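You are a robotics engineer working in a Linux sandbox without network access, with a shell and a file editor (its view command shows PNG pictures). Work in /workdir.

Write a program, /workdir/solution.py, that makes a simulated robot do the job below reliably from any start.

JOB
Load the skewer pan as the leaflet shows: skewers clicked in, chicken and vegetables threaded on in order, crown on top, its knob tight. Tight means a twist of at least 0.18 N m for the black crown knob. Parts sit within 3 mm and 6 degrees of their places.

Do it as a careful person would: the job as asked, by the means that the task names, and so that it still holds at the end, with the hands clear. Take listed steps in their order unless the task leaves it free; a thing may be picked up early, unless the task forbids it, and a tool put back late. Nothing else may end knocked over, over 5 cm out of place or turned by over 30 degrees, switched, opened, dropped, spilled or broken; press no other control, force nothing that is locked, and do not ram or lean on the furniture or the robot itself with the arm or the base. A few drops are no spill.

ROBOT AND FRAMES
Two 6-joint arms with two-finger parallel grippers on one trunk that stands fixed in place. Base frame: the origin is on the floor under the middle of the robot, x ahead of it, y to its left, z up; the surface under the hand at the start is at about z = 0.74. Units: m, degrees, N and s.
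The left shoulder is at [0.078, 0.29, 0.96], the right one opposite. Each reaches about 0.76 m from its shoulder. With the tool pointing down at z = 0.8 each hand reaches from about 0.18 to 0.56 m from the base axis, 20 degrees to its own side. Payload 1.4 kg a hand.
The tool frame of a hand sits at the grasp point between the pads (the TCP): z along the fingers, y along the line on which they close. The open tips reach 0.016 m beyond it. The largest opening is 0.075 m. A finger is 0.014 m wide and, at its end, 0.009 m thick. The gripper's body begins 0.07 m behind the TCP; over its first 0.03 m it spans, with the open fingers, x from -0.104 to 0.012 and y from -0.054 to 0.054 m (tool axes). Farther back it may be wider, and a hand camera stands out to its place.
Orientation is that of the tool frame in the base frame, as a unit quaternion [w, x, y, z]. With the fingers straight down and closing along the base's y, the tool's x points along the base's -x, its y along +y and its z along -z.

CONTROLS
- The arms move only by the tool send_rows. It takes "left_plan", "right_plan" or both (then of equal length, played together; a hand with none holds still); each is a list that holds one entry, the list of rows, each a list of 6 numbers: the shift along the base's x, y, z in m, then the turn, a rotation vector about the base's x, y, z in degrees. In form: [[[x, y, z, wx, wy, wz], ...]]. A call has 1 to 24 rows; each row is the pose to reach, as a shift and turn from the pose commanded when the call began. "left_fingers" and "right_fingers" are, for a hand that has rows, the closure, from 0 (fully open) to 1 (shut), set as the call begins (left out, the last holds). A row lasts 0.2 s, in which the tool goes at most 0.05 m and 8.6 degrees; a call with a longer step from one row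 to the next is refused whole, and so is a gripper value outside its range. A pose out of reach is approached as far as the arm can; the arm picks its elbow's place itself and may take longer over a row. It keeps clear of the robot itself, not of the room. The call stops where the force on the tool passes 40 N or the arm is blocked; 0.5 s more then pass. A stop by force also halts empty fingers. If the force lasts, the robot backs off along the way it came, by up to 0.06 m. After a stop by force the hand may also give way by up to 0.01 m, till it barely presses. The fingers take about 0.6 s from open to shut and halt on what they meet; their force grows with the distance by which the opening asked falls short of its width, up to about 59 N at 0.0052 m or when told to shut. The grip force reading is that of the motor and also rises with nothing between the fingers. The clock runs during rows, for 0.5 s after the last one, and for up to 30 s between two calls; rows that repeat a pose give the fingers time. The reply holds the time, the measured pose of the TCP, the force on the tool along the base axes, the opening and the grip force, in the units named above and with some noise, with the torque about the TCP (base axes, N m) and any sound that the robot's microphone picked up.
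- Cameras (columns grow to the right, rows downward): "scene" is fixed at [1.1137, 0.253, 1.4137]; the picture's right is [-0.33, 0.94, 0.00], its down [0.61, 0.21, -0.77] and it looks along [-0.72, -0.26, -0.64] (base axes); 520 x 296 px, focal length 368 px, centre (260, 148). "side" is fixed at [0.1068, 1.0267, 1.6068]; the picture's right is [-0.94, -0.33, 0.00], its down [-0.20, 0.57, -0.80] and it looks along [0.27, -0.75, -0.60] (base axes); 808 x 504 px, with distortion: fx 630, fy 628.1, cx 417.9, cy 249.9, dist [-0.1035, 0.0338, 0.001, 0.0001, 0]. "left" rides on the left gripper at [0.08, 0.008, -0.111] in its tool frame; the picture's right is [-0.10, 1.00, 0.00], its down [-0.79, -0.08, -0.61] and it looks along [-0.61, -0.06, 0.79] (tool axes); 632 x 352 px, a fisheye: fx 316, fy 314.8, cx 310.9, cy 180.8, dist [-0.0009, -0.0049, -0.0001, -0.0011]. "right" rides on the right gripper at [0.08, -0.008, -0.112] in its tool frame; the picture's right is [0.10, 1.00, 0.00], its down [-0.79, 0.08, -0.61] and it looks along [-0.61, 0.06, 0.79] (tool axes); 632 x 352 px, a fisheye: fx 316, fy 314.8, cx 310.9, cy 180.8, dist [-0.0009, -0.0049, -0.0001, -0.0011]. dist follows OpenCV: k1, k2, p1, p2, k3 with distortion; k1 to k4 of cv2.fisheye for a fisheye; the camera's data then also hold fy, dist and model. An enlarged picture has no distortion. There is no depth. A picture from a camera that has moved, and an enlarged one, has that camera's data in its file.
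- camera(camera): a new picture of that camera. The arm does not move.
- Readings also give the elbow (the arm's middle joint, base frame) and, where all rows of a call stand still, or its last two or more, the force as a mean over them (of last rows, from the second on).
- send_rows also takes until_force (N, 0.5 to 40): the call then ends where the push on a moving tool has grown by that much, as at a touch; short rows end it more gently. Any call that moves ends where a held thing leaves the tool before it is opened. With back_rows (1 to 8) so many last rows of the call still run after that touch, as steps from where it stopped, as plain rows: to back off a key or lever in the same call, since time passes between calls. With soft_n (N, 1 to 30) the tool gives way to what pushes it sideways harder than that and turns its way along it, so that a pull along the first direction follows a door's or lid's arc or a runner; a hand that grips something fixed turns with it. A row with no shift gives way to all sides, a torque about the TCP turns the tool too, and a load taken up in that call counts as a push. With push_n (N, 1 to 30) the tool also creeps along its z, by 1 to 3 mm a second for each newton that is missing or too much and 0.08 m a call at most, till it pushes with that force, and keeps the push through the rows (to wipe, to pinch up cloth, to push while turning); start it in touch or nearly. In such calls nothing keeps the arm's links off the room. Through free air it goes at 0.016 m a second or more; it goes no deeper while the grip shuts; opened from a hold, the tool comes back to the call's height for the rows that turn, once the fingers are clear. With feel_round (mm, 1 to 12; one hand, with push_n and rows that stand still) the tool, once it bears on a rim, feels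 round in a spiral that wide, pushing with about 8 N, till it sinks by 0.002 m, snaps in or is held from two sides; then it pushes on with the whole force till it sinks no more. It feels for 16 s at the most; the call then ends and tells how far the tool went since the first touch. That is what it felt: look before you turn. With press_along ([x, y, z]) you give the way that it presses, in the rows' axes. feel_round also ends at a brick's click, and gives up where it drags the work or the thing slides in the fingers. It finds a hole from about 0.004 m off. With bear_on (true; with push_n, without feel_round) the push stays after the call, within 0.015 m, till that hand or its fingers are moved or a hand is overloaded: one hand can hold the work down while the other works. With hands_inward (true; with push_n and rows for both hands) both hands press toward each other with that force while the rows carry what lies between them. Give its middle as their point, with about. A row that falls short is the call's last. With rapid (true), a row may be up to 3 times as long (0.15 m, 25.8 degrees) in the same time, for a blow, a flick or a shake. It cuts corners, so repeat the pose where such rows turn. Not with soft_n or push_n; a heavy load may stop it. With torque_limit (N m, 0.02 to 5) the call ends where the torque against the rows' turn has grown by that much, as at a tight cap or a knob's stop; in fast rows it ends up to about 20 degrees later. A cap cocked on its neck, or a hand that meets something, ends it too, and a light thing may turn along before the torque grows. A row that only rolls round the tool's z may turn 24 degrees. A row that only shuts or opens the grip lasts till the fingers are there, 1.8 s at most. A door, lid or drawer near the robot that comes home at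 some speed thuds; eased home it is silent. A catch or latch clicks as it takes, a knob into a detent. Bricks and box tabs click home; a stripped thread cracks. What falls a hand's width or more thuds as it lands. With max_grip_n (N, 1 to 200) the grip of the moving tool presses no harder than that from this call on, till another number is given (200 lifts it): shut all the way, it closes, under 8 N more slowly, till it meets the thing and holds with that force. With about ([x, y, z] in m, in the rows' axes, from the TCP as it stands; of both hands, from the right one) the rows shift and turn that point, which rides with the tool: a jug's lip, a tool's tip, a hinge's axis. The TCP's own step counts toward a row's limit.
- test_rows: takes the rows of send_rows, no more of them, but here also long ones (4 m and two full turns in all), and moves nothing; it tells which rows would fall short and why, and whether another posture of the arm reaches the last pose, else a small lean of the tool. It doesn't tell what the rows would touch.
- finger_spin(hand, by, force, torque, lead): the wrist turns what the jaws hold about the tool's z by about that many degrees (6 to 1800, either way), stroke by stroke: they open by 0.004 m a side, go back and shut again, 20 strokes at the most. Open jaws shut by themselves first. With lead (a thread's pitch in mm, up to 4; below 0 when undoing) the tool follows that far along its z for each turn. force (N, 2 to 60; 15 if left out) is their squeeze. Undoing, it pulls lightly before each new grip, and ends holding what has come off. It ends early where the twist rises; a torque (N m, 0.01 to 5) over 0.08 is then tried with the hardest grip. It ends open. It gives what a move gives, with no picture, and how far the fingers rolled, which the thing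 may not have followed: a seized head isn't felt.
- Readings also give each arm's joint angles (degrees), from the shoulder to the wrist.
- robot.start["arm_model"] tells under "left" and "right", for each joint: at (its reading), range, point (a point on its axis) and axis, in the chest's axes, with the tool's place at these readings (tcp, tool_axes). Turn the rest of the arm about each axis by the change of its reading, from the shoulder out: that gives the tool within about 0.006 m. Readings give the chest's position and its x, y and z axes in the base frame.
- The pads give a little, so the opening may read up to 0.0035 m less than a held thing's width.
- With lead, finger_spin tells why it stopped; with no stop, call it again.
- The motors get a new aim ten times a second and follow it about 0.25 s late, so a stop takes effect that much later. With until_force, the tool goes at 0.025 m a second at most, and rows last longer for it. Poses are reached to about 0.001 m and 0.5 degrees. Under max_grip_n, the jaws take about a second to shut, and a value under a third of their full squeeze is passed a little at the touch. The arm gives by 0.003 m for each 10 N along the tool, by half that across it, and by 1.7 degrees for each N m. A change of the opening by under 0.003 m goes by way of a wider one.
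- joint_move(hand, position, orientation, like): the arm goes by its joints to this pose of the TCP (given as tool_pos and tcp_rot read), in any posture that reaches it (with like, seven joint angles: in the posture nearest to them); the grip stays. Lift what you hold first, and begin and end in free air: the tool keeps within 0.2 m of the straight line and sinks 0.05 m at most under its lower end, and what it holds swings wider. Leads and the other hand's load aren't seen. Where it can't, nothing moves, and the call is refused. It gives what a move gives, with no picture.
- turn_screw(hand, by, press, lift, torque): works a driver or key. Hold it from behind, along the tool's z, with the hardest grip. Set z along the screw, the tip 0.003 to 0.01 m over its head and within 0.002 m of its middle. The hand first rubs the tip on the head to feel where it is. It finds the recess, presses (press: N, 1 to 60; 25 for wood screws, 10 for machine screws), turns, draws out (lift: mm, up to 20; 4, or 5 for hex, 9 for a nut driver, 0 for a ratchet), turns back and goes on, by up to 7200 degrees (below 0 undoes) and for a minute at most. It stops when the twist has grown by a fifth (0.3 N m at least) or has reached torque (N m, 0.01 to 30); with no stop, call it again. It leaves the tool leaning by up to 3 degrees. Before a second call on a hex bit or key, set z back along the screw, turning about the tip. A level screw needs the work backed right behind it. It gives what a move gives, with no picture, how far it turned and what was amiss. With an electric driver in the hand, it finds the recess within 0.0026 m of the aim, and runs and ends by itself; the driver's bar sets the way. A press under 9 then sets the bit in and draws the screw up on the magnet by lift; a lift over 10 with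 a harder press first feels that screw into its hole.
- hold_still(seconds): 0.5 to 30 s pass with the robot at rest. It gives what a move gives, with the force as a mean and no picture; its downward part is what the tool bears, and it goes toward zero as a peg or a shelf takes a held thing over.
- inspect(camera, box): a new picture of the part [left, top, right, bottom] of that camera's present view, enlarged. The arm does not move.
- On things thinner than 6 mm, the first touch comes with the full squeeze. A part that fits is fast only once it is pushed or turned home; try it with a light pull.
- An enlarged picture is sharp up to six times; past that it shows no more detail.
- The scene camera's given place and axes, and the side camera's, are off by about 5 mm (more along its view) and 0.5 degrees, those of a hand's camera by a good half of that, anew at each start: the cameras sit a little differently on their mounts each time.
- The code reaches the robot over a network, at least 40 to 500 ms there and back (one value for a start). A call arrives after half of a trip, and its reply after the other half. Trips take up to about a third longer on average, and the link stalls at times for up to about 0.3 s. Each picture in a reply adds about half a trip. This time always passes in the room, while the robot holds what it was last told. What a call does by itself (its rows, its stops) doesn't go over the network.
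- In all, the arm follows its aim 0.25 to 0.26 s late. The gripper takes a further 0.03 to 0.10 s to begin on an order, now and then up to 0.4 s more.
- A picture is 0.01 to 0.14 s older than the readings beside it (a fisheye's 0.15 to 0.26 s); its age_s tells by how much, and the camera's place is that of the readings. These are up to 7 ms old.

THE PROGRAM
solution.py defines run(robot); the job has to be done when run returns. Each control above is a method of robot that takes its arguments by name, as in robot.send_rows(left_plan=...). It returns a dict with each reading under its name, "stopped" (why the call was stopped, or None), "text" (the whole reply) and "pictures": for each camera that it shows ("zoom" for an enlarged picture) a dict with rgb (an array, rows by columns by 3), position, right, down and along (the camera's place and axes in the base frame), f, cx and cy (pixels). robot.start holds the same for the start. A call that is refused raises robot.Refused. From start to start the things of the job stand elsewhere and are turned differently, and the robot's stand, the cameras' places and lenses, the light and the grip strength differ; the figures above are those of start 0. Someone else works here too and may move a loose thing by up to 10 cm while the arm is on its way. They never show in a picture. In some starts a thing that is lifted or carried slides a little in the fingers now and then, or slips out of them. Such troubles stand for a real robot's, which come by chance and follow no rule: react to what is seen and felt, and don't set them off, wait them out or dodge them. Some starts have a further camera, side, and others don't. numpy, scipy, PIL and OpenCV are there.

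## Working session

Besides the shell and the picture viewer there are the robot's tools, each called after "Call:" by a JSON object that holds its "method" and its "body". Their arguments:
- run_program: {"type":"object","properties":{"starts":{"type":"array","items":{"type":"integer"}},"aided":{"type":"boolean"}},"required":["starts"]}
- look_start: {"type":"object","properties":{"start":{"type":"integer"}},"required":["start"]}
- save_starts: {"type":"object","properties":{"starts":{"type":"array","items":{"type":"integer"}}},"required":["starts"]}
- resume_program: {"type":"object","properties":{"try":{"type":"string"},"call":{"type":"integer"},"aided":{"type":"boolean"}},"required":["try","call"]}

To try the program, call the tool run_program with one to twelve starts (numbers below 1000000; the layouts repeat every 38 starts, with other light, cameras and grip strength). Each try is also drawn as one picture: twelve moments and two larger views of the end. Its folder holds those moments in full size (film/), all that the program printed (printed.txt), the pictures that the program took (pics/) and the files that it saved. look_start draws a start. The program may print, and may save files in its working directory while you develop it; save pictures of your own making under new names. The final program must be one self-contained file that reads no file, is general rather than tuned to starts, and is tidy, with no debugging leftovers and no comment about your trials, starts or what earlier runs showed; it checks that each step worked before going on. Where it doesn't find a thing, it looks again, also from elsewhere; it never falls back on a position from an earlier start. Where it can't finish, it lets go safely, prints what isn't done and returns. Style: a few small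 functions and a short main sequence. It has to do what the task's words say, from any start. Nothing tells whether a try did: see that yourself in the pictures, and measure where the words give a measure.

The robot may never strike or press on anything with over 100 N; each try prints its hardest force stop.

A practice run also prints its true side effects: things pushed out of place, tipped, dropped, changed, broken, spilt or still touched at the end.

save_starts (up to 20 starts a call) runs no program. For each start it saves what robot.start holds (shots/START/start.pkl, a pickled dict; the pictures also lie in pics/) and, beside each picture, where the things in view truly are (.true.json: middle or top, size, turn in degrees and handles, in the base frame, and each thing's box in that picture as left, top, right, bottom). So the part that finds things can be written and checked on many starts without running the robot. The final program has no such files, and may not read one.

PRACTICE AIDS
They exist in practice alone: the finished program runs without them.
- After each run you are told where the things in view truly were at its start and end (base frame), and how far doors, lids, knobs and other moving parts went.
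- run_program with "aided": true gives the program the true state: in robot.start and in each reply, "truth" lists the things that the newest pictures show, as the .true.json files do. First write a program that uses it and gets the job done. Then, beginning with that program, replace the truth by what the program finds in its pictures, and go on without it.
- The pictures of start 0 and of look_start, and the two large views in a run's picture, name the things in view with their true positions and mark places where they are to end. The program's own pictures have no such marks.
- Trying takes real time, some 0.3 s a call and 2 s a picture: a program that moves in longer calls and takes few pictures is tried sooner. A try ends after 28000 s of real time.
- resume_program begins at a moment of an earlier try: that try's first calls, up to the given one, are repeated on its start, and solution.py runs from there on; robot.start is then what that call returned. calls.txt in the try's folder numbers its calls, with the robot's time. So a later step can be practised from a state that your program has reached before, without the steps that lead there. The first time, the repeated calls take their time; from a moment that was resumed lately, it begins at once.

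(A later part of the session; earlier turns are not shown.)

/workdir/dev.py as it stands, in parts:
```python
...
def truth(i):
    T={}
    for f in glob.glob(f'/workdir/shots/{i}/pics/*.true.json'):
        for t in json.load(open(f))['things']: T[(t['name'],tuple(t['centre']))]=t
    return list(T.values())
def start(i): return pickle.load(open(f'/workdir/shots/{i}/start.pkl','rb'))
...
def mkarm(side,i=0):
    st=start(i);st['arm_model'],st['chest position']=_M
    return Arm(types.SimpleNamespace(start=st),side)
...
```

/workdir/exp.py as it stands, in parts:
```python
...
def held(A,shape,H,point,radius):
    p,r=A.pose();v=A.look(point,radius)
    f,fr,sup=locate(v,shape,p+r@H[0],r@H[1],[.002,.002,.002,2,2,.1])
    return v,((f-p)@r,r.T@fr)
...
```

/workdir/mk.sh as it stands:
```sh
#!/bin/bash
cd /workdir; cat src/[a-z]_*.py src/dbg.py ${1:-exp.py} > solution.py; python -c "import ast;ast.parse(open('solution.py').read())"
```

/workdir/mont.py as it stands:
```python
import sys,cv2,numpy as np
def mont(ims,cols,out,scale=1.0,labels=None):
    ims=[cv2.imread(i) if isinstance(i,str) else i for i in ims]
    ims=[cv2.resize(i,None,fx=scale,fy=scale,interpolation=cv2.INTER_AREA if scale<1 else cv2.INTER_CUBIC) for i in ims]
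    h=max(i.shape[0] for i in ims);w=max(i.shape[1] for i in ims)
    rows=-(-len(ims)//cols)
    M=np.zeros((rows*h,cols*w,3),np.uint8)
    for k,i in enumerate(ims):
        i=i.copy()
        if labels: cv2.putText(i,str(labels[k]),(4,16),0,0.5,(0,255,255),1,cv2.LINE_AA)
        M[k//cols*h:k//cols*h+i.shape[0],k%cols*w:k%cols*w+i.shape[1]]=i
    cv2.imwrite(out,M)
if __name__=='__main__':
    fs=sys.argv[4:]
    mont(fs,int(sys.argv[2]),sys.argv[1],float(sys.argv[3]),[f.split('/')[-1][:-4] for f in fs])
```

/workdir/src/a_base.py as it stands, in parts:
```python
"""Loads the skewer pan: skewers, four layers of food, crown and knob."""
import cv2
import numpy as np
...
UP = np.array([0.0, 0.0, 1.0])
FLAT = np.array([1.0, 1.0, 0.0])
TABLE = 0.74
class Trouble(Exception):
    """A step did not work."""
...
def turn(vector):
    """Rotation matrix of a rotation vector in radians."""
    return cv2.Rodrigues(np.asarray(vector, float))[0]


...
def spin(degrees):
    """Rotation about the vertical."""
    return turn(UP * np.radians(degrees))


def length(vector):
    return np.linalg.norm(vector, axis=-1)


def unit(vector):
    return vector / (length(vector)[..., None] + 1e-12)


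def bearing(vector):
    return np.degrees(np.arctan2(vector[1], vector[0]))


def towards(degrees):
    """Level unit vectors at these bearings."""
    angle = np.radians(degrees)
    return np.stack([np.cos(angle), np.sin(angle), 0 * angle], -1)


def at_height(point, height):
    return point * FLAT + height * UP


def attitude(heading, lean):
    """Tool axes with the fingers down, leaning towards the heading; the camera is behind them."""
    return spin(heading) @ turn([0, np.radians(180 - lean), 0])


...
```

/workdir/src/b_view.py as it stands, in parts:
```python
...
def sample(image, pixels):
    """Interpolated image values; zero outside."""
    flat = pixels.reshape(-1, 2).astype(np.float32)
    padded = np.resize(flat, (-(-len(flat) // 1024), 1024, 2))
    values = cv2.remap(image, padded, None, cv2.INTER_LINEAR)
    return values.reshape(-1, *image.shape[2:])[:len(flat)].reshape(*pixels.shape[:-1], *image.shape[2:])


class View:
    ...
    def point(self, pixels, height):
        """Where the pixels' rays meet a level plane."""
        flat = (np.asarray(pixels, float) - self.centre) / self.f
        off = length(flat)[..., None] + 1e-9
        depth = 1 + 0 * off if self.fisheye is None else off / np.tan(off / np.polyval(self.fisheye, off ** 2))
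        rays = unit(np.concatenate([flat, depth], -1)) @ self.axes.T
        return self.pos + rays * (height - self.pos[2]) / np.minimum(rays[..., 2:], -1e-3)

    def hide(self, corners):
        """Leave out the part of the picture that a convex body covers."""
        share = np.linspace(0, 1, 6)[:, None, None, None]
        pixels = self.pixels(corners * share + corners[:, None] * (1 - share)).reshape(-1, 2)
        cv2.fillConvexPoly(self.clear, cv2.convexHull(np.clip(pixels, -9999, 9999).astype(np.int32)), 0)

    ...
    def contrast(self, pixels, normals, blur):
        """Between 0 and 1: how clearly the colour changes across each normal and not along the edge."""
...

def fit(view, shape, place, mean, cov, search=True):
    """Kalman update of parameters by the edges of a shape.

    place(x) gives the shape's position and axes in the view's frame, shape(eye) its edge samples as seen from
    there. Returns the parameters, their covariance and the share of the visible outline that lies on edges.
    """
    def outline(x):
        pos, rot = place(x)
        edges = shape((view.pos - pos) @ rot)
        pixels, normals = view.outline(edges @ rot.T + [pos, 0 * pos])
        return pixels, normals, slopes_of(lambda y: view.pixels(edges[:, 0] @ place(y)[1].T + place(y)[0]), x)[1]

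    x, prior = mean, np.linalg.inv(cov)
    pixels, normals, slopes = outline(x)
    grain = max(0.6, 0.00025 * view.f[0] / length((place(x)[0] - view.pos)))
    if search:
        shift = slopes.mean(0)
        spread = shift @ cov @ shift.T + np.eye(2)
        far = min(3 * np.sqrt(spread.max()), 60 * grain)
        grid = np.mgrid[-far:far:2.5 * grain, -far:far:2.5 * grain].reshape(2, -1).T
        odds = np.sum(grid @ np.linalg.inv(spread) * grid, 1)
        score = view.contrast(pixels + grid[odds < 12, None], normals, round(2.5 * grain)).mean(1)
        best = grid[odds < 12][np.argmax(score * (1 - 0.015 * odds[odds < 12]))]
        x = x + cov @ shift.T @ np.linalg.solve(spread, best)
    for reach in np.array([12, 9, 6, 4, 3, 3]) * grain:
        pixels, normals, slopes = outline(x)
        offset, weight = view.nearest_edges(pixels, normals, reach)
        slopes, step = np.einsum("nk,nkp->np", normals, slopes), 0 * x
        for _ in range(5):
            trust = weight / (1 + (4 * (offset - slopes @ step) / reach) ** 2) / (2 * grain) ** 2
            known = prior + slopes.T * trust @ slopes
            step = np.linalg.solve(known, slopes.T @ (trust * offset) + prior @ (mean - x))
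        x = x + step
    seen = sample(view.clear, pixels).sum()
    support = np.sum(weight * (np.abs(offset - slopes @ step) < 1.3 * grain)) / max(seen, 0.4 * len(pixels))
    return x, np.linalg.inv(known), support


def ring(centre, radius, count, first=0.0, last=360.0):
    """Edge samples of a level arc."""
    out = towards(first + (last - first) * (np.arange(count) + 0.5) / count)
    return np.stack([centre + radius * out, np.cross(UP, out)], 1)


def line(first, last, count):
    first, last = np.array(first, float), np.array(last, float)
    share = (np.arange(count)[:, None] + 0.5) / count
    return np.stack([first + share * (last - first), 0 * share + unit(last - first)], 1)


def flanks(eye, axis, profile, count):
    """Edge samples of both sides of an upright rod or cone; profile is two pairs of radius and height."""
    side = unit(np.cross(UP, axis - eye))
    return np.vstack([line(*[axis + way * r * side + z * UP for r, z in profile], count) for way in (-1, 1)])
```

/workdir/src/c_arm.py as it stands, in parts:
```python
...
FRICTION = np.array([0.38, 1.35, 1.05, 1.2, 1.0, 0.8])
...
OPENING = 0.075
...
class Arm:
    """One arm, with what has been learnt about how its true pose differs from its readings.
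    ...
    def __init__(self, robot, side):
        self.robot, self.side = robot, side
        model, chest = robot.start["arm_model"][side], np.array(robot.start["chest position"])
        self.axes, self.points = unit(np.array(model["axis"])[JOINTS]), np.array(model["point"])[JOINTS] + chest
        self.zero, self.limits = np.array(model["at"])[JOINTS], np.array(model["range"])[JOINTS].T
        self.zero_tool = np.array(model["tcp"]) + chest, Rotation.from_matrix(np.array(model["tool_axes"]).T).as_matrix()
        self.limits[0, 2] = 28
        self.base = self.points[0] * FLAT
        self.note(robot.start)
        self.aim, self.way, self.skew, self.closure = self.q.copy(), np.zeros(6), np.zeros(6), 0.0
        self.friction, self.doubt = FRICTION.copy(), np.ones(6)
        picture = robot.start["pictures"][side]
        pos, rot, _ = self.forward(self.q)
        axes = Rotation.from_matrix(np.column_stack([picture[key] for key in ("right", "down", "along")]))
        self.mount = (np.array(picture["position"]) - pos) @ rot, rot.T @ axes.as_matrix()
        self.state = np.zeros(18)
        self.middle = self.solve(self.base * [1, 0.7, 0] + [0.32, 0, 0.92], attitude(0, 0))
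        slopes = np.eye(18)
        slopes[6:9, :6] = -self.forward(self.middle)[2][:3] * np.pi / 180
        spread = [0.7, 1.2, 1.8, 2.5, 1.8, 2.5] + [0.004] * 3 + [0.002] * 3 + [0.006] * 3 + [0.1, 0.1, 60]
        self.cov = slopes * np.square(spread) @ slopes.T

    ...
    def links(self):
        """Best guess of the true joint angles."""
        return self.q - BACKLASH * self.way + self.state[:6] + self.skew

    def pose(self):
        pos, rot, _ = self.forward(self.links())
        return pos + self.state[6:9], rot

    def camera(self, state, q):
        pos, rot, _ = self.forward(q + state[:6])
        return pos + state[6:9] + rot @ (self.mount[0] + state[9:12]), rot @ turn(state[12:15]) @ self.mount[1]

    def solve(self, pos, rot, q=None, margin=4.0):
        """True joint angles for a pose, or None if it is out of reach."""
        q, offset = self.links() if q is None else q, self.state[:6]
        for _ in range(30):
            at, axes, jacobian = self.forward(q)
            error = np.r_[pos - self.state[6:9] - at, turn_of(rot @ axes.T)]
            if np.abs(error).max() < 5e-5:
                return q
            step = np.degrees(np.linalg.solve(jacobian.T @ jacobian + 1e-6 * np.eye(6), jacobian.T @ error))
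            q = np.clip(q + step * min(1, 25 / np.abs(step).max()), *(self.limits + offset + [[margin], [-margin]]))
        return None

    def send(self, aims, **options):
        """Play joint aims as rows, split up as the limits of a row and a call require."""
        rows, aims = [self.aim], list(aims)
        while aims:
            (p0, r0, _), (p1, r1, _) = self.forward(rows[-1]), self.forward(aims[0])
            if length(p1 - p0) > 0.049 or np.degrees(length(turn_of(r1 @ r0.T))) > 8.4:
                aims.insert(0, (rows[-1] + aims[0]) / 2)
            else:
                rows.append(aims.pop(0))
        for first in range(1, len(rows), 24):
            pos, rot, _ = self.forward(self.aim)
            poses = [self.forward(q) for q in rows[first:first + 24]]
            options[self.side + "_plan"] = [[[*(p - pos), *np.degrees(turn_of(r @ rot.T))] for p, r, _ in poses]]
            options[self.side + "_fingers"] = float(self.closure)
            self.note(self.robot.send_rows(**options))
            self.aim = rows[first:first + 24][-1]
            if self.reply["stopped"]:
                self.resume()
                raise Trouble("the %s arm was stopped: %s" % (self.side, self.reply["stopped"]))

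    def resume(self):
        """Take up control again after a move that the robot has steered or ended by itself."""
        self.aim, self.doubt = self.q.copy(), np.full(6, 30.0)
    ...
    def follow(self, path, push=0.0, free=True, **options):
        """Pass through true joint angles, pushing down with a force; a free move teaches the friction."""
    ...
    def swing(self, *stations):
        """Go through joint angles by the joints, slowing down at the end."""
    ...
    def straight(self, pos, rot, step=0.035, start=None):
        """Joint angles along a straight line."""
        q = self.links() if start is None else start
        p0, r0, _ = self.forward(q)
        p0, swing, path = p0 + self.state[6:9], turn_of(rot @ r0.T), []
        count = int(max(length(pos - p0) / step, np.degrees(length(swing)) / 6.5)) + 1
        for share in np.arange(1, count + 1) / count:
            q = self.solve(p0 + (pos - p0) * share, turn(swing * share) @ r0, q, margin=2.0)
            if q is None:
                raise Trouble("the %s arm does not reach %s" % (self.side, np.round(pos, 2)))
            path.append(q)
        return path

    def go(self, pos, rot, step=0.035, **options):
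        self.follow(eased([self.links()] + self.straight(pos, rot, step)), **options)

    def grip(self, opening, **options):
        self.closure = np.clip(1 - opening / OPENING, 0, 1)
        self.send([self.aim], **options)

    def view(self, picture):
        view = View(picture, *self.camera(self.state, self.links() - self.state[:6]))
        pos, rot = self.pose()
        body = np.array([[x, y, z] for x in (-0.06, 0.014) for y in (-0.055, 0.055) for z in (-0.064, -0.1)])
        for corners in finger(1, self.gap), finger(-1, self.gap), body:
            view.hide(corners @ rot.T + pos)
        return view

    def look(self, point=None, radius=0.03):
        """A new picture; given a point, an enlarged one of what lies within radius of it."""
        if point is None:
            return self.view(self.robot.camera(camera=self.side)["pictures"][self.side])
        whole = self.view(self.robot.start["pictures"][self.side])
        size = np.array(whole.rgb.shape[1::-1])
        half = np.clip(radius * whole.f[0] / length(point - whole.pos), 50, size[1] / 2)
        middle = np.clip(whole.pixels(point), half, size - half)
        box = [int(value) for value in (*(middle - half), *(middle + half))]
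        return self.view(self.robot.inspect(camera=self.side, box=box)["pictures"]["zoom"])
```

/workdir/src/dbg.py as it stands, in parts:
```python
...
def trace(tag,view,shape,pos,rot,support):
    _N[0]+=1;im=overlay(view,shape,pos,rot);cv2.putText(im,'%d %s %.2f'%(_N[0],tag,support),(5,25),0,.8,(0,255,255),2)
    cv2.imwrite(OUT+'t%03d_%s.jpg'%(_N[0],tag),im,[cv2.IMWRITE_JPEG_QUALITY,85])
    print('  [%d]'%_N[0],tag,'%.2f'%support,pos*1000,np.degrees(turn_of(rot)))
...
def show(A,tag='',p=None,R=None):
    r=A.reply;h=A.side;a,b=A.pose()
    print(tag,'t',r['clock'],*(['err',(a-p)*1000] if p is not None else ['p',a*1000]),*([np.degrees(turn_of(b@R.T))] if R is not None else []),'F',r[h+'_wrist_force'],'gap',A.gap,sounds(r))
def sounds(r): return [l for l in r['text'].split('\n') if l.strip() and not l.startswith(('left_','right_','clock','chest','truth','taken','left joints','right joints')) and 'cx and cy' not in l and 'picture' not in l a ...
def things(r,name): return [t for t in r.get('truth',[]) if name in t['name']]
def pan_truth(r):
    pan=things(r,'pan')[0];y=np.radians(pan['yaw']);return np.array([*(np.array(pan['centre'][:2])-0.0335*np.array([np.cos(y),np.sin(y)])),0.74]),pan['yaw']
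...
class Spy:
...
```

View /workdir/pics/m.png

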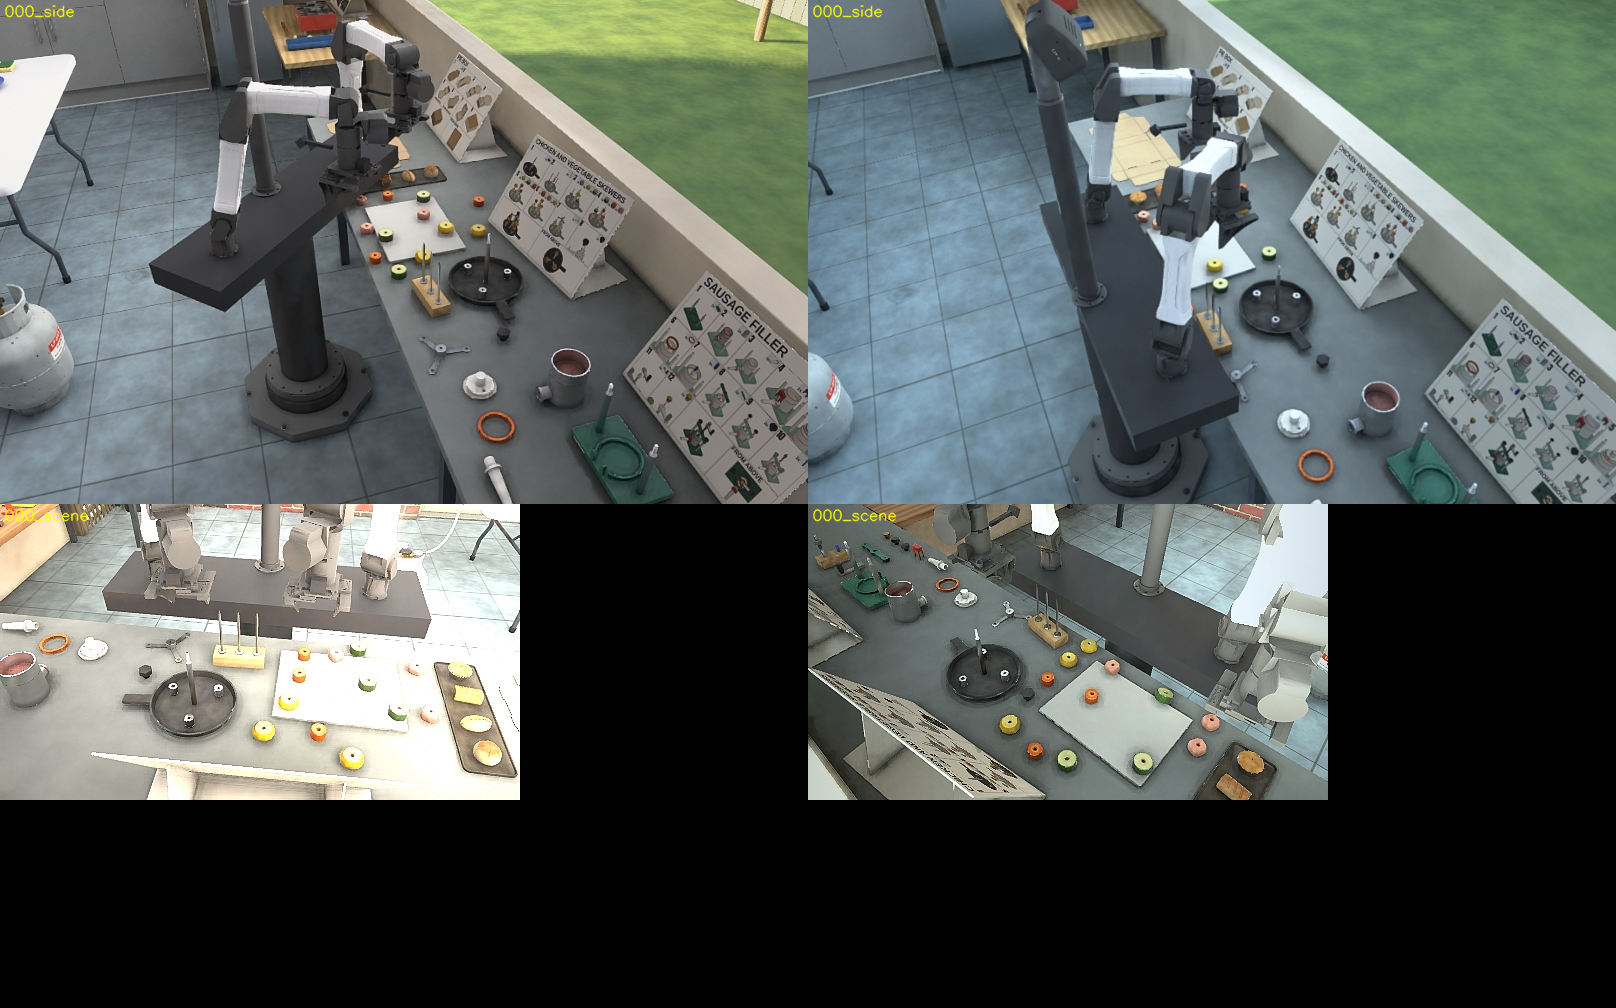

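```bash
cd /workdir
cat > src/d_shapes.py <<'E'


# ---------------------------------------------------------------- shapes of the parts

ORIGIN = np.zeros(3)
RIM, SOCKET_TOP, SHOULDER, STUD_TOP = 0.020, 0.0295, 0.135, 0.163
SOCKETS = 0.062 * towards(np.array([-30.0, 90.0, 210.0]))
SPIGOT, COLLAR, SKEWER, CONE = 0.019, 0.003, 0.128, 0.012
BLOCK_TOP, PIECE, HUB, KNOB = 0.029, 0.022, 0.018, 0.022
BLOCK_HOLES = np.array([[0, -0.045, 0], [0, 0, 0], [0, 0.045, 0]])
# Radius of the cut face, largest radius, and height of the rounding between them.
FOOD = {"squash": (0.0181, 0.024, 0.007), "courgette": (0.0205, 0.022, 0.0013),
        "chicken": (0.0165, 0.019, 0.005), "carrot": (0.0155, 0.017, 0.0013)}


def shifted(edges, by):
    return edges + [by, ORIGIN]


def in_sight(edges, eye, columns):
    """The edge samples that none of the upright cylinders (centre of the top, radius, height) covers."""
    for top, radius, height in columns:
        rays = eye - edges[:, 0]
        share = np.sum((top - edges[:, 0]) * rays * FLAT, 1) / length(rays * FLAT) ** 2
        low, high = ((top[2] - depth - edges[:, 0, 2]) / np.maximum(rays[:, 2], 1e-6) for depth in (height, 0))
        nearest = edges[:, 0] + np.clip(share, np.maximum(low, 0), high)[:, None] * rays
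        edges = edges[(high < 1e-6) | (length((nearest - top) * FLAT) > radius)]
    return edges


def shaft_shape(eye, low=COLLAR):
    return np.vstack([flanks(eye, ORIGIN, [(0.003, low + 0.008), (0.003, SKEWER - CONE)], int((0.125 - low) / 0.007)),
                      flanks(eye, ORIGIN, [(0.003, SKEWER - CONE), (0.0005, SKEWER)], 4)])


def skewer_shape(eye):
    """A skewer, from the underside of its collar."""
    collar = in_sight(ring(UP * COLLAR, 0.011, 30), eye, [(UP * SKEWER, 0.0035, SKEWER)])
    return np.vstack([collar, shaft_shape(eye)])


def pan_shape(eye, stacks):
    """The pan with its handle along x; stacks tells for each socket how many pieces it holds, -1 if no skewer."""
    parts = [ring(UP * RIM, 0.1, 60, 15, 345), ring(UP * SHOULDER, 0.006, 10), ring(UP * STUD_TOP, 0.002, 6),
             flanks(eye, ORIGIN, [(0.006, 0.03), (0.006, SHOULDER)], 12),
             flanks(eye, ORIGIN, [(0.003, SHOULDER + 0.005), (0.003, STUD_TOP - 0.003)], 5)]
    columns = [(UP * SHOULDER, 0.005, SHOULDER)]
    for socket, count in zip(SOCKETS + UP * SOCKET_TOP, stacks):
        if count < 0:
            parts += [ring(socket, 0.01, 24), ring(socket, 0.0045, 8)]
        elif count == 0:
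            parts.append(shifted(skewer_shape(eye - socket), socket))
        else:
            parts.append(shifted(shaft_shape(eye - socket, COLLAR + PIECE * count), socket))
            columns.append((socket + UP * (COLLAR + PIECE * count), 0.025, PIECE * count))
    return in_sight(np.vstack(parts), eye, columns)


def block_shape(eye):
    corners = np.array([[1, 1, 0], [-1, 1, 0], [-1, -1, 0], [1, -1, 0]]) * [0.025, 0.065, 0] + UP * BLOCK_TOP
    return np.vstack([line(corners[k - 1], corners[k], 20 - 12 * (k % 2)) for k in range(4)])


def crown_shape(eye):
    """The crown with its eyelets where the pan has its sockets."""
    parts = [ring(UP * HUB, 0.0125, 24), ring(UP * HUB, 0.0036, 8)]
    for eyelet in SOCKETS:
        out, level = unit(eyelet), UP * 0.004
        parts += [ring(eyelet + level, 0.009, 12, bearing(out) - 130, bearing(out) + 130), ring(eyelet + level, 0.004, 8)]
        parts += [line(0.016 * out + side, 0.052 * out + side, 6) for side in level + [[1], [-1]] * np.cross(UP, out) * 0.006]
    return in_sight(np.vstack(parts), eye, [(UP * HUB, 0.0125, HUB)])


def knob_shape(eye):
    """The knob with one of its six lobes along x."""
    angles = np.arange(-2.5, 360, 7.5)
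    outline = towards(angles) * (0.0158 + 0.0011 * np.cos(np.radians(6 * angles)))[:, None]
    top = np.vstack([line(first, last, 1) for first, last in zip(outline, outline[1:])])
    under = top[np.abs((angles[1:] - bearing(eye) + 180) % 360 - 180) < 70]
    neck = in_sight(ring(ORIGIN, 0.008, 8, bearing(eye) - 80, bearing(eye) + 80), eye, [(UP * KNOB, 0.017, 0.01)])
    return np.vstack([shifted(top, UP * KNOB), shifted(under, UP * (KNOB - 0.01)), neck])


def face_shape(eye, kind):
    """The exact edges of a piece of food: its hole, and its cut face if that is round."""
    bore = ring(UP * (PIECE - 0.0018), 0.0037, 12, bearing(eye) + 70, bearing(eye) + 290)
    return np.vstack([ring(UP * PIECE, 0.0055, 16), bore] + [ring(UP * PIECE, FOOD[kind][0], 30)] * (kind != "chicken"))


def food_shape(eye, kind):
    face, belly, rounding = FOOD[kind]
    profile = np.array([[face, PIECE], [belly, PIECE - rounding], [belly, rounding], [face, 0]])
    out, sight = towards(np.arange(0, 360, 12.0)), unit(eye - UP * PIECE / 2)
    normals = unit(out * sight[2] - np.outer(out @ sight, UP))
    radius, height = profile[np.argmax(np.c_[length(normals * FLAT), normals[:, 2]] @ profile.T, 1)].T
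    outline = np.stack([out * radius[:, None] + np.outer(height, UP), unit(np.cross(normals, sight))], 1)
    return np.vstack([outline, flanks(eye, ORIGIN, profile[1:3], 3), ring(UP * PIECE, 0.0042, 8),
                      ring(UP * PIECE, face, 12, bearing(eye) - 90, bearing(eye) + 90)])


class Part:
    """A loose part: its kind, the middle of its underside and its axes."""

    def __init__(self, kind, pos, rot=np.eye(3)):
        self.kind, self.pos, self.rot = kind, pos, rot

    def shape(self, eye):
        if self.kind in FOOD:
            return food_shape(eye, self.kind)
        return {"skewer": skewer_shape, "block": block_shape, "crown": crown_shape, "knob": knob_shape}[self.kind](eye)

    def size(self):
        """Radius and height of what the fingers take hold of."""
        if self.kind in FOOD:
            return FOOD[self.kind][1], PIECE
        return {"skewer": (0.003, SKEWER), "crown": (0.0125, HUB), "knob": (0.016, KNOB)}[self.kind]

    def tilt(self):
        return np.degrees(np.arccos(min(self.rot[2, 2], 1)))

    def columns(self):
        """Upright cylinders (centre of the top, radius) that enclose it."""
        if self.kind == "block":
            return [(self.pos + self.rot @ hole + UP * BLOCK_TOP, 0.033) for hole in BLOCK_HOLES]
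        radius, height = self.size()
        columns = [(self.pos + self.rot[:, 2] * height, max(radius, 0.009))]
        return columns + [(self.pos + UP * 0.004, 0.071)] * (self.kind == "crown")
E
python - <<'E'
s=open('/workdir/src/b_view.py').read()
s=s.replace("def fit(view, shape, place, mean, cov, search=True):","def fit(view, shape, place, mean, cov, detail=0.00025):")
s=s.replace("""    place(x) gives the shape's position and axes in the view's frame, shape(eye) its edge samples as seen from
    there. Returns""","""    place(x) gives the shape's position and axes in the view's frame, shape(eye) its edge samples as seen from
    there, which are good to about detail. Returns""")
old=s[s.index("    grain = max(0.6"):s.index("    for reach in np.array([12")]
new='''    grain = max(0.6, detail * view.f[0] / length(place(x)[0] - view.pos))
    seen = sample(view.clear, pixels) > 0.5
    if seen.sum() < 12:
        return mean, cov, 0.0
    shift = slopes[seen].mean(0)
    spread = shift @ cov @ shift.T + np.eye(2)
    far = min(3 * np.sqrt(spread.max()), 60 * grain)
    grid = np.mgrid[-far:far:2.5 * grain, -far:far:2.5 * grain].reshape(2, -1).T
    odds = np.sum(grid @ np.linalg.inv(spread) * grid, 1)
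    score = view.contrast(pixels + grid[odds < 12, None], normals, round(2.5 * grain)).mean(1)
    x = x + cov @ shift.T @ np.linalg.solve(spread, grid[odds < 12][np.argmax(score * (1 - 0.015 * odds[odds < 12]))])
'''
s=s.replace(old,new)
s=s.replace("""    seen = sample(view.clear, pixels).sum()
    support = np.sum(weight * (np.abs(offset - slopes @ step) < 1.3 * grain)) / max(seen, 0.4 * len(pixels))
    return x, np.linalg.inv(known), support""","""    hits = np.sum(weight * (np.abs(offset - slopes @ step) < 1.3 * grain))
    return x, np.linalg.inv(known), hits / max(sample(view.clear, pixels).sum(), 25)""")
open('/workdir/src/b_view.py','w').write(s)
s=open('/workdir/src/c_arm.py').read()
s=s.replace("def solve(self, pos, rot, q=None, margin=4.0):","def solve(self, pos, rot, q=None, margin=6.0):").replace("q, margin=2.0)","q, margin=0.0)")
s=s.replace("""        self.friction, self.doubt = FRICTION.copy(), np.ones(6)
        picture = robot.start["pictures"][side]
""","""        self.friction, self.doubt, self.held = FRICTION.copy(), np.ones(6), None
        self.lens = picture = robot.start["pictures"][side]
""").replace("""whole = self.view(self.robot.start["pictures"][self.side])""","whole = self.view(self.lens)")
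s=s.replace("""                raise Trouble("the %s arm was stopped: %s" % (self.side, self.reply["stopped"]))
""","""                raise Trouble("the %s arm was stopped: %s" % (self.side, self.reply["stopped"]))
            if "out of reach" in self.reply["text"]:
                self.doubt = np.full(6, 30.0)
""")
open('/workdir/src/c_arm.py','w').write(s)
E
cat > src/e_find.py <<'E'


# ---------------------------------------------------------------- measuring

def sight_pan(arm, view, stacks, doubt=0.0005):
    """Correct the arm's calibration and the pan's place by a view; tells whether the pan was seen where expected."""
    q = arm.links() - arm.state[:6] - arm.skew

    def place(x):
        pos, axes = arm.camera(x[:18], q + x[18:])
        rot = view.axes @ axes.T
        return view.pos + rot @ (np.r_[x[15:17], TABLE] - pos), rot @ spin(x[17])

    cov = np.diag(np.square([0] * 15 + [doubt, doubt, 400 * doubt] + [0.1] * 6))
    cov[:18, :18] += arm.cov
    x, cov, support = fit(view, lambda eye: pan_shape(eye, stacks), place, np.r_[arm.state, np.zeros(6)], cov)
    trace("pan", view, lambda eye: pan_shape(eye, stacks), *place(x), support)
    if support > 0.33:
        arm.state, arm.skew, arm.cov = x[:18], x[18:], cov[:18, :18]
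        view.pos, view.axes = arm.camera(arm.state, q + x[18:])
    return support > 0.33


def locate(view, shape, pos, rot, spread, detail=0.00025):
    """Position, axes and support of a shape near a guess; spread gives the doubt in m and in degrees."""
    def place(x):
        return pos + x[:3], turn(np.radians(x[3:])) @ rot

    x, _, support = fit(view, shape, place, np.zeros(6), np.diag(np.square(spread)), detail)
    return (*place(x), support)


def measure(view, part, shift, tilt):
    """Bring a part's pose up to date, given how far it may be off in m and in degrees; tells whether it was seen."""
    spread = [shift, shift, min(shift, 0.005), tilt, tilt, 0.01]
    if part.kind in FOOD:
        tilts = [np.eye(3)] + [turn(0.4 * towards(angle)) for angle in range(0, 360, 60) if tilt > 10]
        fits = [locate(view, part.shape, part.pos, rot @ part.rot, spread, 0.0008) for rot in tilts]
        pos, rot, support = max(fits, key=lambda found: found[2] - 0.05 * (found is not fits[0]))
        trace(part.kind, view, part.shape, pos, rot, support)
        close = locate(view, lambda eye: face_shape(eye, part.kind), pos, rot, [0.0012] * 3 + [3, 3, 0.01])
        trace("face", view, lambda eye: face_shape(eye, part.kind), *close)
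        if close[2] > 0.4:
            pos, rot = close[:2]
    else:
        spread[5] = 0.01 if part.kind == "skewer" else 3 + tilt
        pos, rot, support = locate(view, part.shape, part.pos, part.rot, spread)
        trace(part.kind, view, part.shape, pos, rot, support)
    if support > 0.35:
        part.pos, part.rot = pos, rot
    return support > 0.35


def measure_held(arm, view):
    """Measure how the part sits in the fingers, and leave it out of the view."""
    (pos, rot), held = arm.pose(), arm.held
    part = Part(held.kind, pos + rot @ held.pos, rot @ held.rot)
    if not (measure(view, part, 0.0015, 2) or measure(view, part, 0.005, 12)):
        raise Trouble("the %s is not seen in the fingers" % held.kind)
    held.pos, held.rot = (part.pos - pos) @ rot, rot.T @ part.rot
    radius, height = part.size()
    bodies = [(ORIGIN, radius, 0, height)]
    if held.kind == "skewer":
        bodies = [(ORIGIN, 0.011, 0, COLLAR), (ORIGIN, radius, -SPIGOT, SKEWER)]
    for centre, radius, low, high in bodies:
        corners = np.vstack([ring(centre + UP * z, radius + 0.001, 12)[:, 0] for z in (low, high)])
        view.hide(corners @ part.rot.T + part.pos)


def viewpoint(arm, point, rot, height, down=14):
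    """The pose at that height from which the camera sees the point that many degrees above its picture's middle."""
    lens, sight = rot @ arm.mount[0], rot @ turn([0, -np.radians(-37.6 + down), 0]) @ UP * [1, 1, 1]
    return at_height(point - lens + sight * (height + lens[2] - point[2]) / min(sight[2], -0.3), height), rot
E
python - <<'E'
from dev import *
A=mkarm('right');print(A.mount[1][:,2], turn([0,-np.radians(37.6-14),0])@UP)
E
```

```text
[-0.61  0.06  0.79] [-0.40  0.00  0.92]
```

```bash
cd /workdir && python - <<'E'
s=open('src/e_find.py').read()
s=s[:s.index("def viewpoint")]+'''def viewpoint(arm, point, rot, height, above=14):
    """The pose at that height from which the camera sees the point that many degrees above its picture's middle."""
    lens, sight = rot @ arm.mount[0], rot @ turn([0, np.radians(above - 37.6), 0]) @ UP
    return at_height(point - lens + sight * (height + lens[2] - point[2]) / min(sight[2], -0.3), height), rot
'''
s=s.replace("""    bodies = [(ORIGIN, radius, 0, height)]
    if held.kind == "skewer":
        bodies = [(ORIGIN, 0.011, 0, COLLAR), (ORIGIN, radius, -SPIGOT, SKEWER)]
    for centre, radius, low, high in bodies:
        corners = np.vstack([ring(centre + UP * z, radius + 0.001, 12)[:, 0] for z in (low, high)])
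""","""    bodies = [(0.011, 0, COLLAR), (radius, -SPIGOT, SKEWER)] if held.kind == "skewer" else [(radius, 0, height)]
    for radius, low, high in bodies:
        corners = np.vstack([ring(UP * z, radius + 0.001, 12)[:, 0] for z in (low, high)])
""")
open('src/e_find.py','w').write(s)
s=open('src/c_arm.py').read()
s=s.replace("""    def grip(self, opening, **options):
        self.closure = np.clip(1 - opening / OPENING, 0, 1)
        self.send([self.aim], **options)
""","""    def grip(self, opening, **options):
        self.opening = opening
        self.send([self.aim], **options)
""").replace("float(self.closure)","float(np.clip(1 - self.opening / OPENING, 0, 1))").replace("self.aim, self.way, self.skew, self.closure = self.q.copy(), np.zeros(6), np.zeros(6), 0.0","self.aim, self.way, self.skew, self.opening = self.q.copy(), np.zeros(6), np.zeros(6), OPENING")
open('src/c_arm.py','w').write(s)
E
cat > src/g_plan.py <<'E'


# ---------------------------------------------------------------- planning

BEAM = (0.155, 0.79, 0.87)
LEANS = (10, 15, 20, 5, 25, 0, 30, 35, -10, 40, 45, -20, 50)


class Job:
    """The arms and what is known of the table."""

    def __init__(self, robot):
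        self.right, self.left = Arm(robot, "right"), Arm(robot, "left")
        self.parts, self.stacks = [], [-1, -1, -1]

    def pan(self):
        return np.r_[self.right.state[15:17], TABLE], spin(self.right.state[17])

    def socket(self, index):
        pos, rot = self.pan()
        return pos + rot @ SOCKETS[index] + UP * SOCKET_TOP

    def loose(self, *kinds):
        return [part for part in self.parts if part.kind in kinds]

    def columns(self, without=None):
        """Rows of x, y, top and radius: upright cylinders that enclose everything but the one part or stack."""
        pos, rot = self.pan()
        columns = [(pos + UP * RIM, 0.1), (pos + UP * STUD_TOP, 0.011)]
        columns += [(pos + rot @ [reach, 0, RIM], 0.019) for reach in (0.11, 0.13, 0.15)]
        columns += [(arm.base + UP * 1.05, 0.06) for arm in (self.left, self.right)]
        for index, count in enumerate(self.stacks):
            columns.append((self.socket(index) + UP * SKEWER * (count >= 0), 0.009))
            if count > 0 and index != without:
                columns.append((self.socket(index) + UP * (COLLAR + PIECE * count), 0.025))
        columns += [column for part in self.parts if part is not without for column in part.columns()]
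        return np.array([[*top, radius] for top, radius in columns])


@lru_cache
def hand_points(gap):
    """Points on the fingers, the body, the motor and the camera, in the tool frame."""
    points = []
    for z in np.linspace(-0.06, 0.016, 8):
        width = np.interp(z, [-0.052, -0.04, -0.02, 0, 0.016], [0.1, 0.07, 0.04, 0.02, 0.007])
        for y in gap / 2, gap / 2 + np.interp(z, [-0.06, 0, 0.016], [0.026, 0.011, 0.007]):
            points += [(x, side * y, z) for x in np.linspace(-width, 0.007, int(width / 0.012) + 2) for side in (-1, 1)]
    body = np.mgrid[-0.104:0.012:11j, -0.044:0.044:9j, -0.09:-0.067:2j].reshape(3, -1).T
    motor = [ring(np.array([-0.044, 0, z]), 0.032, 12)[:, 0] for z in (-0.11, -0.14, -0.17)]
    stalk = line([-0.01, 0, -0.114], [0.08, 0, -0.114], 9)[:, 0]
    camera = np.mgrid[0.074:0.104:3j, -0.022:0.022:4j, -0.138:-0.106:3j].reshape(3, -1).T
    return np.vstack([points, body, *motor, stalk, camera])


def clearance(pos, rot, gap, columns):
    """How far the hand stays from the cylinders, from the robot's beam and, but for the fingertips, from the table."""
    local = hand_points(gap)
    x, y, z = (local @ rot.T + pos).T
    near = columns[length(columns[:, :2] - pos[:2]) < 0.19 + columns[:, 3]].T[..., None]
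    gaps = [np.maximum(np.hypot(x - near[0], y - near[1]) - near[3], z - near[2]).ravel(),
            np.max([x - BEAM[0], BEAM[1] - z, z - BEAM[2]], 0), z[local[:, 2] < -0.03] - TABLE - 0.008]
    return np.concatenate(gaps).min()


def best_route(arm, point, lean, route, rate):
    """The attitude with this lean whose route, a list of poses, is within reach and rates best; and its rating."""
    rated = []
    for swerve in range(-105, 106, 15):
        rot = attitude(bearing(point - arm.base) + swerve, lean)
        rated.append((rate(rot) - 0.00003 * abs(swerve), swerve, rot))
    for rating, _, rot in sorted(rated, reverse=True):
        if rating > 0 and all(arm.solve(*pose, arm.middle) is not None for pose in route(rot)):
            return rot, rating
    return None, -1.0


def grasp_point(part, rot):
    """Where the TCP takes hold of a part."""
    height = {"skewer": SKEWER - 0.008 + 0.056 / rot[2, 2], "crown": 0.016, "knob": 0.017}.get(part.kind, 0.0135)
    return part.pos + part.rot[:, 2] * height - 0.008 * rot[:, 2]


def opening_for(part):
    return min(2 * part.size()[0] + 0.024, OPENING)


def approach(arm, part, rot):
    """The poses on the way to a part: to look at it, above it, and at it."""
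    grasp, top = grasp_point(part, rot), part.pos[2] + part.size()[1]
    return [viewpoint(arm, part.pos + UP * 0.02, rot, top + 0.06, 18), (at_height(grasp, top + 0.03), rot), (grasp, rot)]


def plan_take(job, arm, part, lean):
    columns = job.columns(without=part)
    return best_route(arm, part.pos, lean, lambda rot: approach(arm, part, rot), lambda rot: min(
        0.015, *(clearance(*pose, opening_for(part), columns) for pose in approach(arm, part, rot)[::2])))


def plan_put(job, arm, part, seat, rise, lean, without=None):
    """The attitude in which to bring a part down on a seat from that much higher."""
    def route(rot):
        return [(grasp_point(Part(part.kind, seat + UP * height), rot), rot) for height in (rise, 0)]

    columns = job.columns(without)
    return best_route(arm, seat, lean, route, lambda rot: min(0.015, clearance(*route(rot)[1], opening_for(part), columns)))


def plan_carry(job, arm, part, plan_end):
    """Attitudes of equal lean in which to take a part and to put it down, or None."""
    best, plans = 0.002, None
    for lean in LEANS:
        take, first = plan_take(job, arm, part, lean)
        put, last = plan_end(lean) if first > best else (None, 0)
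        if min(first, last) > best:
            best, plans = min(first, last) + 0.002, (take, put)
        if best > 0.012:
            break
    return plans
E
cat > src/h_move.py <<'E'


# ---------------------------------------------------------------- handling

SQUEEZE = {"skewer": 200, "crown": 40, "knob": 30}


def raised(arm, pos, rot, height):
    """Joint angles high above a pose, clear of the robot and leaning more if the reach requires it."""
    out = (pos - arm.base) * FLAT
    pos = at_height(arm.base + unit(out) * max(length(out), 0.25), max(height, pos[2]))
    for more in range(0, 70, 4):
        lean = turn(np.cross(unit(out), UP) * np.radians(more))
        q = arm.solve(pos - unit(out) * 0.0004 * more, lean @ rot, arm.middle)
        if q is not None:
            return q
    raise Trouble("the %s arm does not reach over %s" % (arm.side, np.round(pos, 2)))


def travel(arm, pos, rot):
    """Go to a pose over the top of everything on the table."""
    height = 1.0 if arm.held and arm.held.kind == "skewer" else 0.97
    end = arm.solve(pos, rot, arm.middle, margin=0.0)
    if end is None:
        raise Trouble("the %s arm does not reach %s" % (arm.side, np.round(pos, 2)))
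    arm.swing(raised(arm, *arm.pose(), height), raised(arm, pos, rot, height), end)


def park(arm):
    outward = np.sign(arm.base[1]) * (50 if arm.side == "left" else 20)
    pos = arm.base + 0.28 * towards(outward) + UP
    if length(arm.pose()[0] - pos) > 0.03:
        travel(arm, pos, attitude(outward, 0))


def take(job, arm, part, rot):
    """Look at a part, grasp it, lift it and make sure that it has come along."""
    park(job.left if arm is job.right else job.right)
    arm.opening = opening_for(part)
    travel(arm, *approach(arm, part, rot)[0])
    if not measure(arm.look(part.pos + UP * 0.02, 0.055), part, 0.007, 15 if part.kind in FOOD else 1):
        raise Trouble("the %s is not where it was" % part.kind)
    arm.go(*approach(arm, part, rot)[1])
    for _ in range(3):
        arm.go(grasp_point(part, rot), rot, step=0.025)
        if not measure(arm.look(part.pos + UP * 0.015, 0.045), part, 0.003, 2):
            raise Trouble("the %s is not between the fingers" % part.kind)
        trace_arm(arm, "grasp", grasp_point(part, rot), rot)
        if length(arm.pose()[0] - grasp_point(part, rot)) < 0.0025:
            break
    arm.grip(0, max_grip_n=SQUEEZE.get(part.kind, 20))
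    if not -0.008 < arm.gap - 2 * part.size()[0] < 0.005 or arm.gap < 0.002:
        arm.grip(opening_for(part))
        raise Trouble("the fingers have missed the %s" % part.kind)
    pos, axes = arm.pose()
    middle = (grasp_point(part, axes) - pos) @ axes
    arm.held = Part(part.kind, (part.pos - pos) @ axes - middle * [0, 1, 0], axes.T @ part.rot)
    job.parts.remove(part)
    arm.go(pos + UP * 0.035, rot, step=0.012)
    trace_arm(arm, "lifted")


def holding(arm, pos, rot):
    """The pose of the tool that gives the held part this position with the tool turned so."""
    return pos - rot @ arm.held.pos, rot


def upright(arm, rot):
    """The nearest attitude in which the held part stands upright."""
    return turn(np.cross(rot @ arm.held.rot[:, 2], UP)) @ rot


def offset(arm, seat):
    pos, rot = arm.pose()
    return pos + rot @ arm.held.pos - seat


def check(job, arm, close=True):
    """See the held part and the pan in one picture."""
    view = arm.look(offset(arm, UP * 0.005), 0.05) if close else arm.look()
    measure_held(arm, view)
    if not sight_pan(arm, view, job.stacks, 0.0003 if close else 0.002) and not close:
        raise Trouble("the pan is not where it was")


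def align(job, arm, seat, rot, heights, tolerance):
    """Bring the held part down through these heights till it hangs right over seat(); returns the attitude."""
    travel(arm, *holding(arm, seat() + UP * heights[0], rot))
    check(job, arm, close=False)
    for height in heights[1:] + heights[-1:] * 3:
        rot = upright(arm, rot)
        arm.go(*holding(arm, seat() + UP * height, rot), step=0.012)
        check(job, arm)
        trace_hold(arm, seat())
        if height == heights[-1] and length(offset(arm, seat()) * FLAT) < tolerance:
            break
    return rot


def let_go(arm, rise):
    """Open the fingers where they are and lift them."""
    arm.follow([arm.links()], free=False)
    arm.grip(arm.gap + 0.016)
    arm.held = None
    pos, rot = arm.pose()
    arm.go(pos + UP * rise, rot, step=0.02)
E
sed -i 's/^import cv2$/from functools import lru_cache\n\nimport cv2/' src/a_base.py
cat >> src/dbg.py <<'E'
def trace_arm(A,tag,p=None,R=None): show(A,'  '+tag,p,R)
def trace_hold(A,seat):
    p,r=A.pose();print('  hold t',A.reply['clock'],'off',offset(A,seat)*1000,'tilt',(r@A.held.rot[:,2])[:2]*57.3,'in hand',A.held.pos*1000,'F',A.reply[A.side+'_wrist_force'],'gap',A.gap)
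def true_parts(robot):
    """Parts from the start's truth (aided experiments)."""
    T=robot.start['truth'];out=[]
    for t in T:
        c=np.array(t['centre']);k=t['name'].split()[0]
        if k in FOOD: out.append(Part(k,c-UP*.011))
        if 'crown' in t['name']: out.append(Part('crown',at_height(c-.0133*towards(t['yaw']),TABLE),spin(t['yaw']+30)))
    sk=[np.array(t['centre']) for t in T if 'steel' in t['name']]
    a,b=sk[:2];out.append(Part('block',at_height(b,TABLE),spin(bearing(a-b)-90)))
    out+=[Part('skewer',at_height(p,TABLE+BLOCK_TOP)) for p in (a,b,2*b-a)]
    return out
def calib(job,A,robot):
    robot.camera(camera='scene');c,yaw=pan_truth(robot.last)
    A.state[15:]=[*c[:2],yaw];A.cov[15:,15:]=np.diag([.01,.01,3])**2
    rad=bearing(c-A.base)
    for h,l,z in ((0,10,1.0),(-45,0,.97),(-15,30,1.0),(45,0,.97),(15,20,1.08)):
        for more in range(0,40,5):
            p,r=viewpoint(A,c+UP*.03,attitude(rad+h,l+more),z);q=A.solve(p,r,A.middle)
            if q is not None and length((p-A.base)*FLAT)>.17: A.swing(q);ok=sight_pan(A,A.look(),job.stacks);break
    print(ok,A.state[:6],A.state[6:12]*1000,np.degrees(A.state[12:15]),(A.state[15:17]-c[:2])*1000,A.state[17]-yaw)
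E
cat > exp.py <<'E'
def run(robot):
    robot=Spy(robot);job=Job(robot);A=job.right
    park(job.left);calib(job,A,robot);job.parts=true_parts(robot)
    for k in np.argsort([-length(job.socket(k)-A.base) for k in range(3)]):
        part=min(job.loose('skewer'),key=lambda p:p.pos[1]);seat=lambda:job.socket(k)
        r0,rot=plan_carry(job,A,part,lambda lean:plan_put(job,A,part,seat(),.05,lean))
        print('plan',k,[(round(np.degrees(np.arccos(-r[2,2]))),round(bearing(-r[:,0]))) for r in (r0,rot)])
        take(job,A,part,r0)
        rot=align(job,A,seat,rot,[.05,.028,.022],.001)
        for h in (.013,0):
            A.go(*holding(A,seat()+UP*h,rot),step=.004,free=False);check(job,A);trace_hold(A,seat())
        for F in (5,10,15,20):
            q=A.straight(*holding(A,seat(),rot))[-1:]
            A.follow(q*2,push=F,free=False);check(job,A);trace_hold(A,seat());print('    push',F,'lag',A.aim-A.q)
            if sounds(A.reply): break
        A.follow(q,free=False);check(job,A);trace_hold(A,seat())
        if job.stacks.count(-1)==3:
          for F in (-3,-6):
            A.follow(q*2,push=F,free=False);check(job,A);trace_hold(A,seat());print('    pull',F,'lag',A.aim-A.q)
          A.follow(q*2,push=10,free=False)
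        let_go(A,.04);job.stacks[k]=0
        robot.camera(camera='scene');print(things(robot.last,'steel'),pan_truth(robot.last),job.socket(k)*1000,A.friction)
    park(A)
E
./mk.sh
```

```text
(no output)
```

Call:
{"method": "run_program", "body": {"starts": [0], "aided": true}}

```text
start 0: the program crashed; ended at 26 s after 12 calls; force stops 0; side effects: none; picture: runs/021_start0/film.png
truly, at the start (base frame, m): skewer pan middle [0.551, -0.165, 0.821], turned -97.0 degrees; squash round middle [0.5, 0.166, 0.761], turned -84.0 degrees; chicken chunk middle [0.444, 0.419, 0.751], turned -33.0 degrees; courgette round middle [0.292, 0.334, 0.757], turned 111.0 degrees; carrot round middle [0.559, 0.088, 0.751], turned -105.0 degrees; courgette round middle [0.441, 0.076, 0.761], turned 95.0 degrees; chicken chunk middle [0.634, 0.079, 0.751], turned 67.0 degrees; courgette round middle [0.299, 0.163, 0.758], turned 1.0 degrees; squash round middle [0.385, 0.182, 0.761], turned -118.0 degrees; carrot round middle [0.511, 0.236, 0.761], turned -61.0 degrees; chicken chunk middle [0.479, 0.359, 0.761], turned -90.0 degrees; carrot round middle [0.28, 0.022, 0.751], turned 40.0 degrees; squash round middle [0.355, 0.007, 0.751], turned -80.0 degrees; three-armed crown middle [0.347, -0.294, 0.749], turned -76.0 degrees; steel skewer middle [0.325, -0.064, 0.823], turned -72.0 degrees; steel skewer middle [0.339, -0.107, 0.823], turned -72.0 degrees
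truly, at the end (base frame, m): skewer pan middle [0.551, -0.165, 0.821], turned -97.0 degrees; squash round middle [0.5, 0.166, 0.761], turned -84.0 degrees; chicken chunk middle [0.444, 0.419, 0.751], turned -33.0 degrees; courgette round middle [0.292, 0.334, 0.757], turned 111.0 degrees; carrot round middle [0.559, 0.088, 0.751], turned -105.0 degrees; courgette round middle [0.441, 0.076, 0.761], turned 95.0 degrees; chicken chunk middle [0.634, 0.079, 0.751], turned 67.0 degrees; courgette round middle [0.299, 0.163, 0.758], turned 1.0 degrees; squash round middle [0.385, 0.182, 0.761], turned -118.0 degrees; carrot round middle [0.511, 0.236, 0.761], turned -61.0 degrees; chicken chunk middle [0.479, 0.359, 0.761], turned -90.0 degrees; carrot round middle [0.28, 0.022, 0.751], turned 40.0 degrees; squash round middle [0.355, 0.007, 0.751], turned -80.0 degrees; three-armed crown middle [0.347, -0.294, 0.749], turned -76.0 degrees; steel skewer middle [0.325, -0.064, 0.823], turned -72.0 degrees; steel skewer middle [0.339, -0.107, 0.823], turned -72.0 degrees
  [1] pan 0.75 [ 557.0 -130.9  738.5] [  0.7   0.5 -98.0]
  [2] pan 0.65 [ 555.8 -131.2  739.7] [ -0.1   0.1 -97.2]
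  [3] pan 0.66 [ 557.0 -133.9  739.9] [  0.0   0.1 -97.6]
  [4] pan 0.64 [ 557.2 -134.2  739.4] [ -0.2  -0.0 -97.2]
  [5] pan 0.58 [ 557.1 -132.7  739.6] [ -0.1   0.1 -97.1]
True [ 0.0 -0.4 -0.3  0.9  0.5 -1.0] [ 1.4  2.5 -2.4 -1.4  0.1  0.2] [ 0.0 -0.1 -0.0] [ 2.3 -0.6] -0.07071069160919308
Traceback (most recent call last):
  File "solution.py", line 880, in run
    r0,rot=plan_carry(job,A,part,lambda lean:plan_put(job,A,part,seat(),.05,lean))
    ^^^^^^
TypeError: cannot unpack non-iterable NoneType object
```

```bash
cd /workdir && cat >> dev.py <<'E'
def mkjob(i):
    st=start(i);st['arm_model'],st['chest position']=_M;T=truth(i)
    sk=sorted([t for t in T if 'steel' in t['name']],key=lambda t:-t['centre'][1])
    st['truth']=[t for t in T if 'steel' not in t['name']]+sk
    robot=types.SimpleNamespace(start=st);job=Job(robot);job.parts=true_parts(robot)
    c,yaw=pan_truth({'truth':[t for t in T if t['name']=='skewer pan']})
    for A in job.left,job.right: A.state[15:]=[*c[:2],yaw]
    return job
def lh(r): return (round(np.degrees(np.arccos(-r[2,2]))*np.sign(-r[2,0]+1e-9)),round(bearing(-r[:,0]))) if r is not None else None
E
cat > p1.py <<'E'
from dev import *
import time
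job=mkjob(0);A=job.right
part=min(job.loose('skewer'),key=lambda p:p.pos[1])
for lean in (0,10,20,30,35,40):
    t=time.time()
    r,s=plan_take(job,A,part,lean);print(lean,lh(r),s,[(lh(r),round(s,4)) for r,s in [plan_put(job,A,part,job.socket(k),.05,lean) for k in range(3)]],time.time()-t)
E
python p1.py
```

```text
0 (0, -48) 0.01275 [((0, -75), 0.0123), (None, -1.0), (None, -1.0)] 0.6509912014007568
10 (10, -78) 0.008520450237491017 [((10, -90), np.float64(0.0111)), (None, -1.0), (None, -1.0)] 0.6713931560516357
20 None -1.0 [((20, -30), np.float64(0.0078)), (None, -1.0), ((20, 11), np.float64(0.0082))] 0.39623117446899414
30 (30, 102) 0.002955646754110525 [((30, 30), np.float64(0.0111)), ((30, 1), np.float64(0.0003)), ((30, 11), np.float64(0.0082))] 0.28844261169433594
35 (35, 87) 0.002807262037962006 [((35, 30), np.float64(0.0143)), ((35, 61), np.float64(0.0012)), ((35, -49), 0.0127)] 0.24474072456359863
40 (40, 72) 0.006939293030738021 [((40, 30), 0.0145), ((40, 61), np.float64(0.0012)), ((40, -34), 0.0132)] 0.32356953620910645
```

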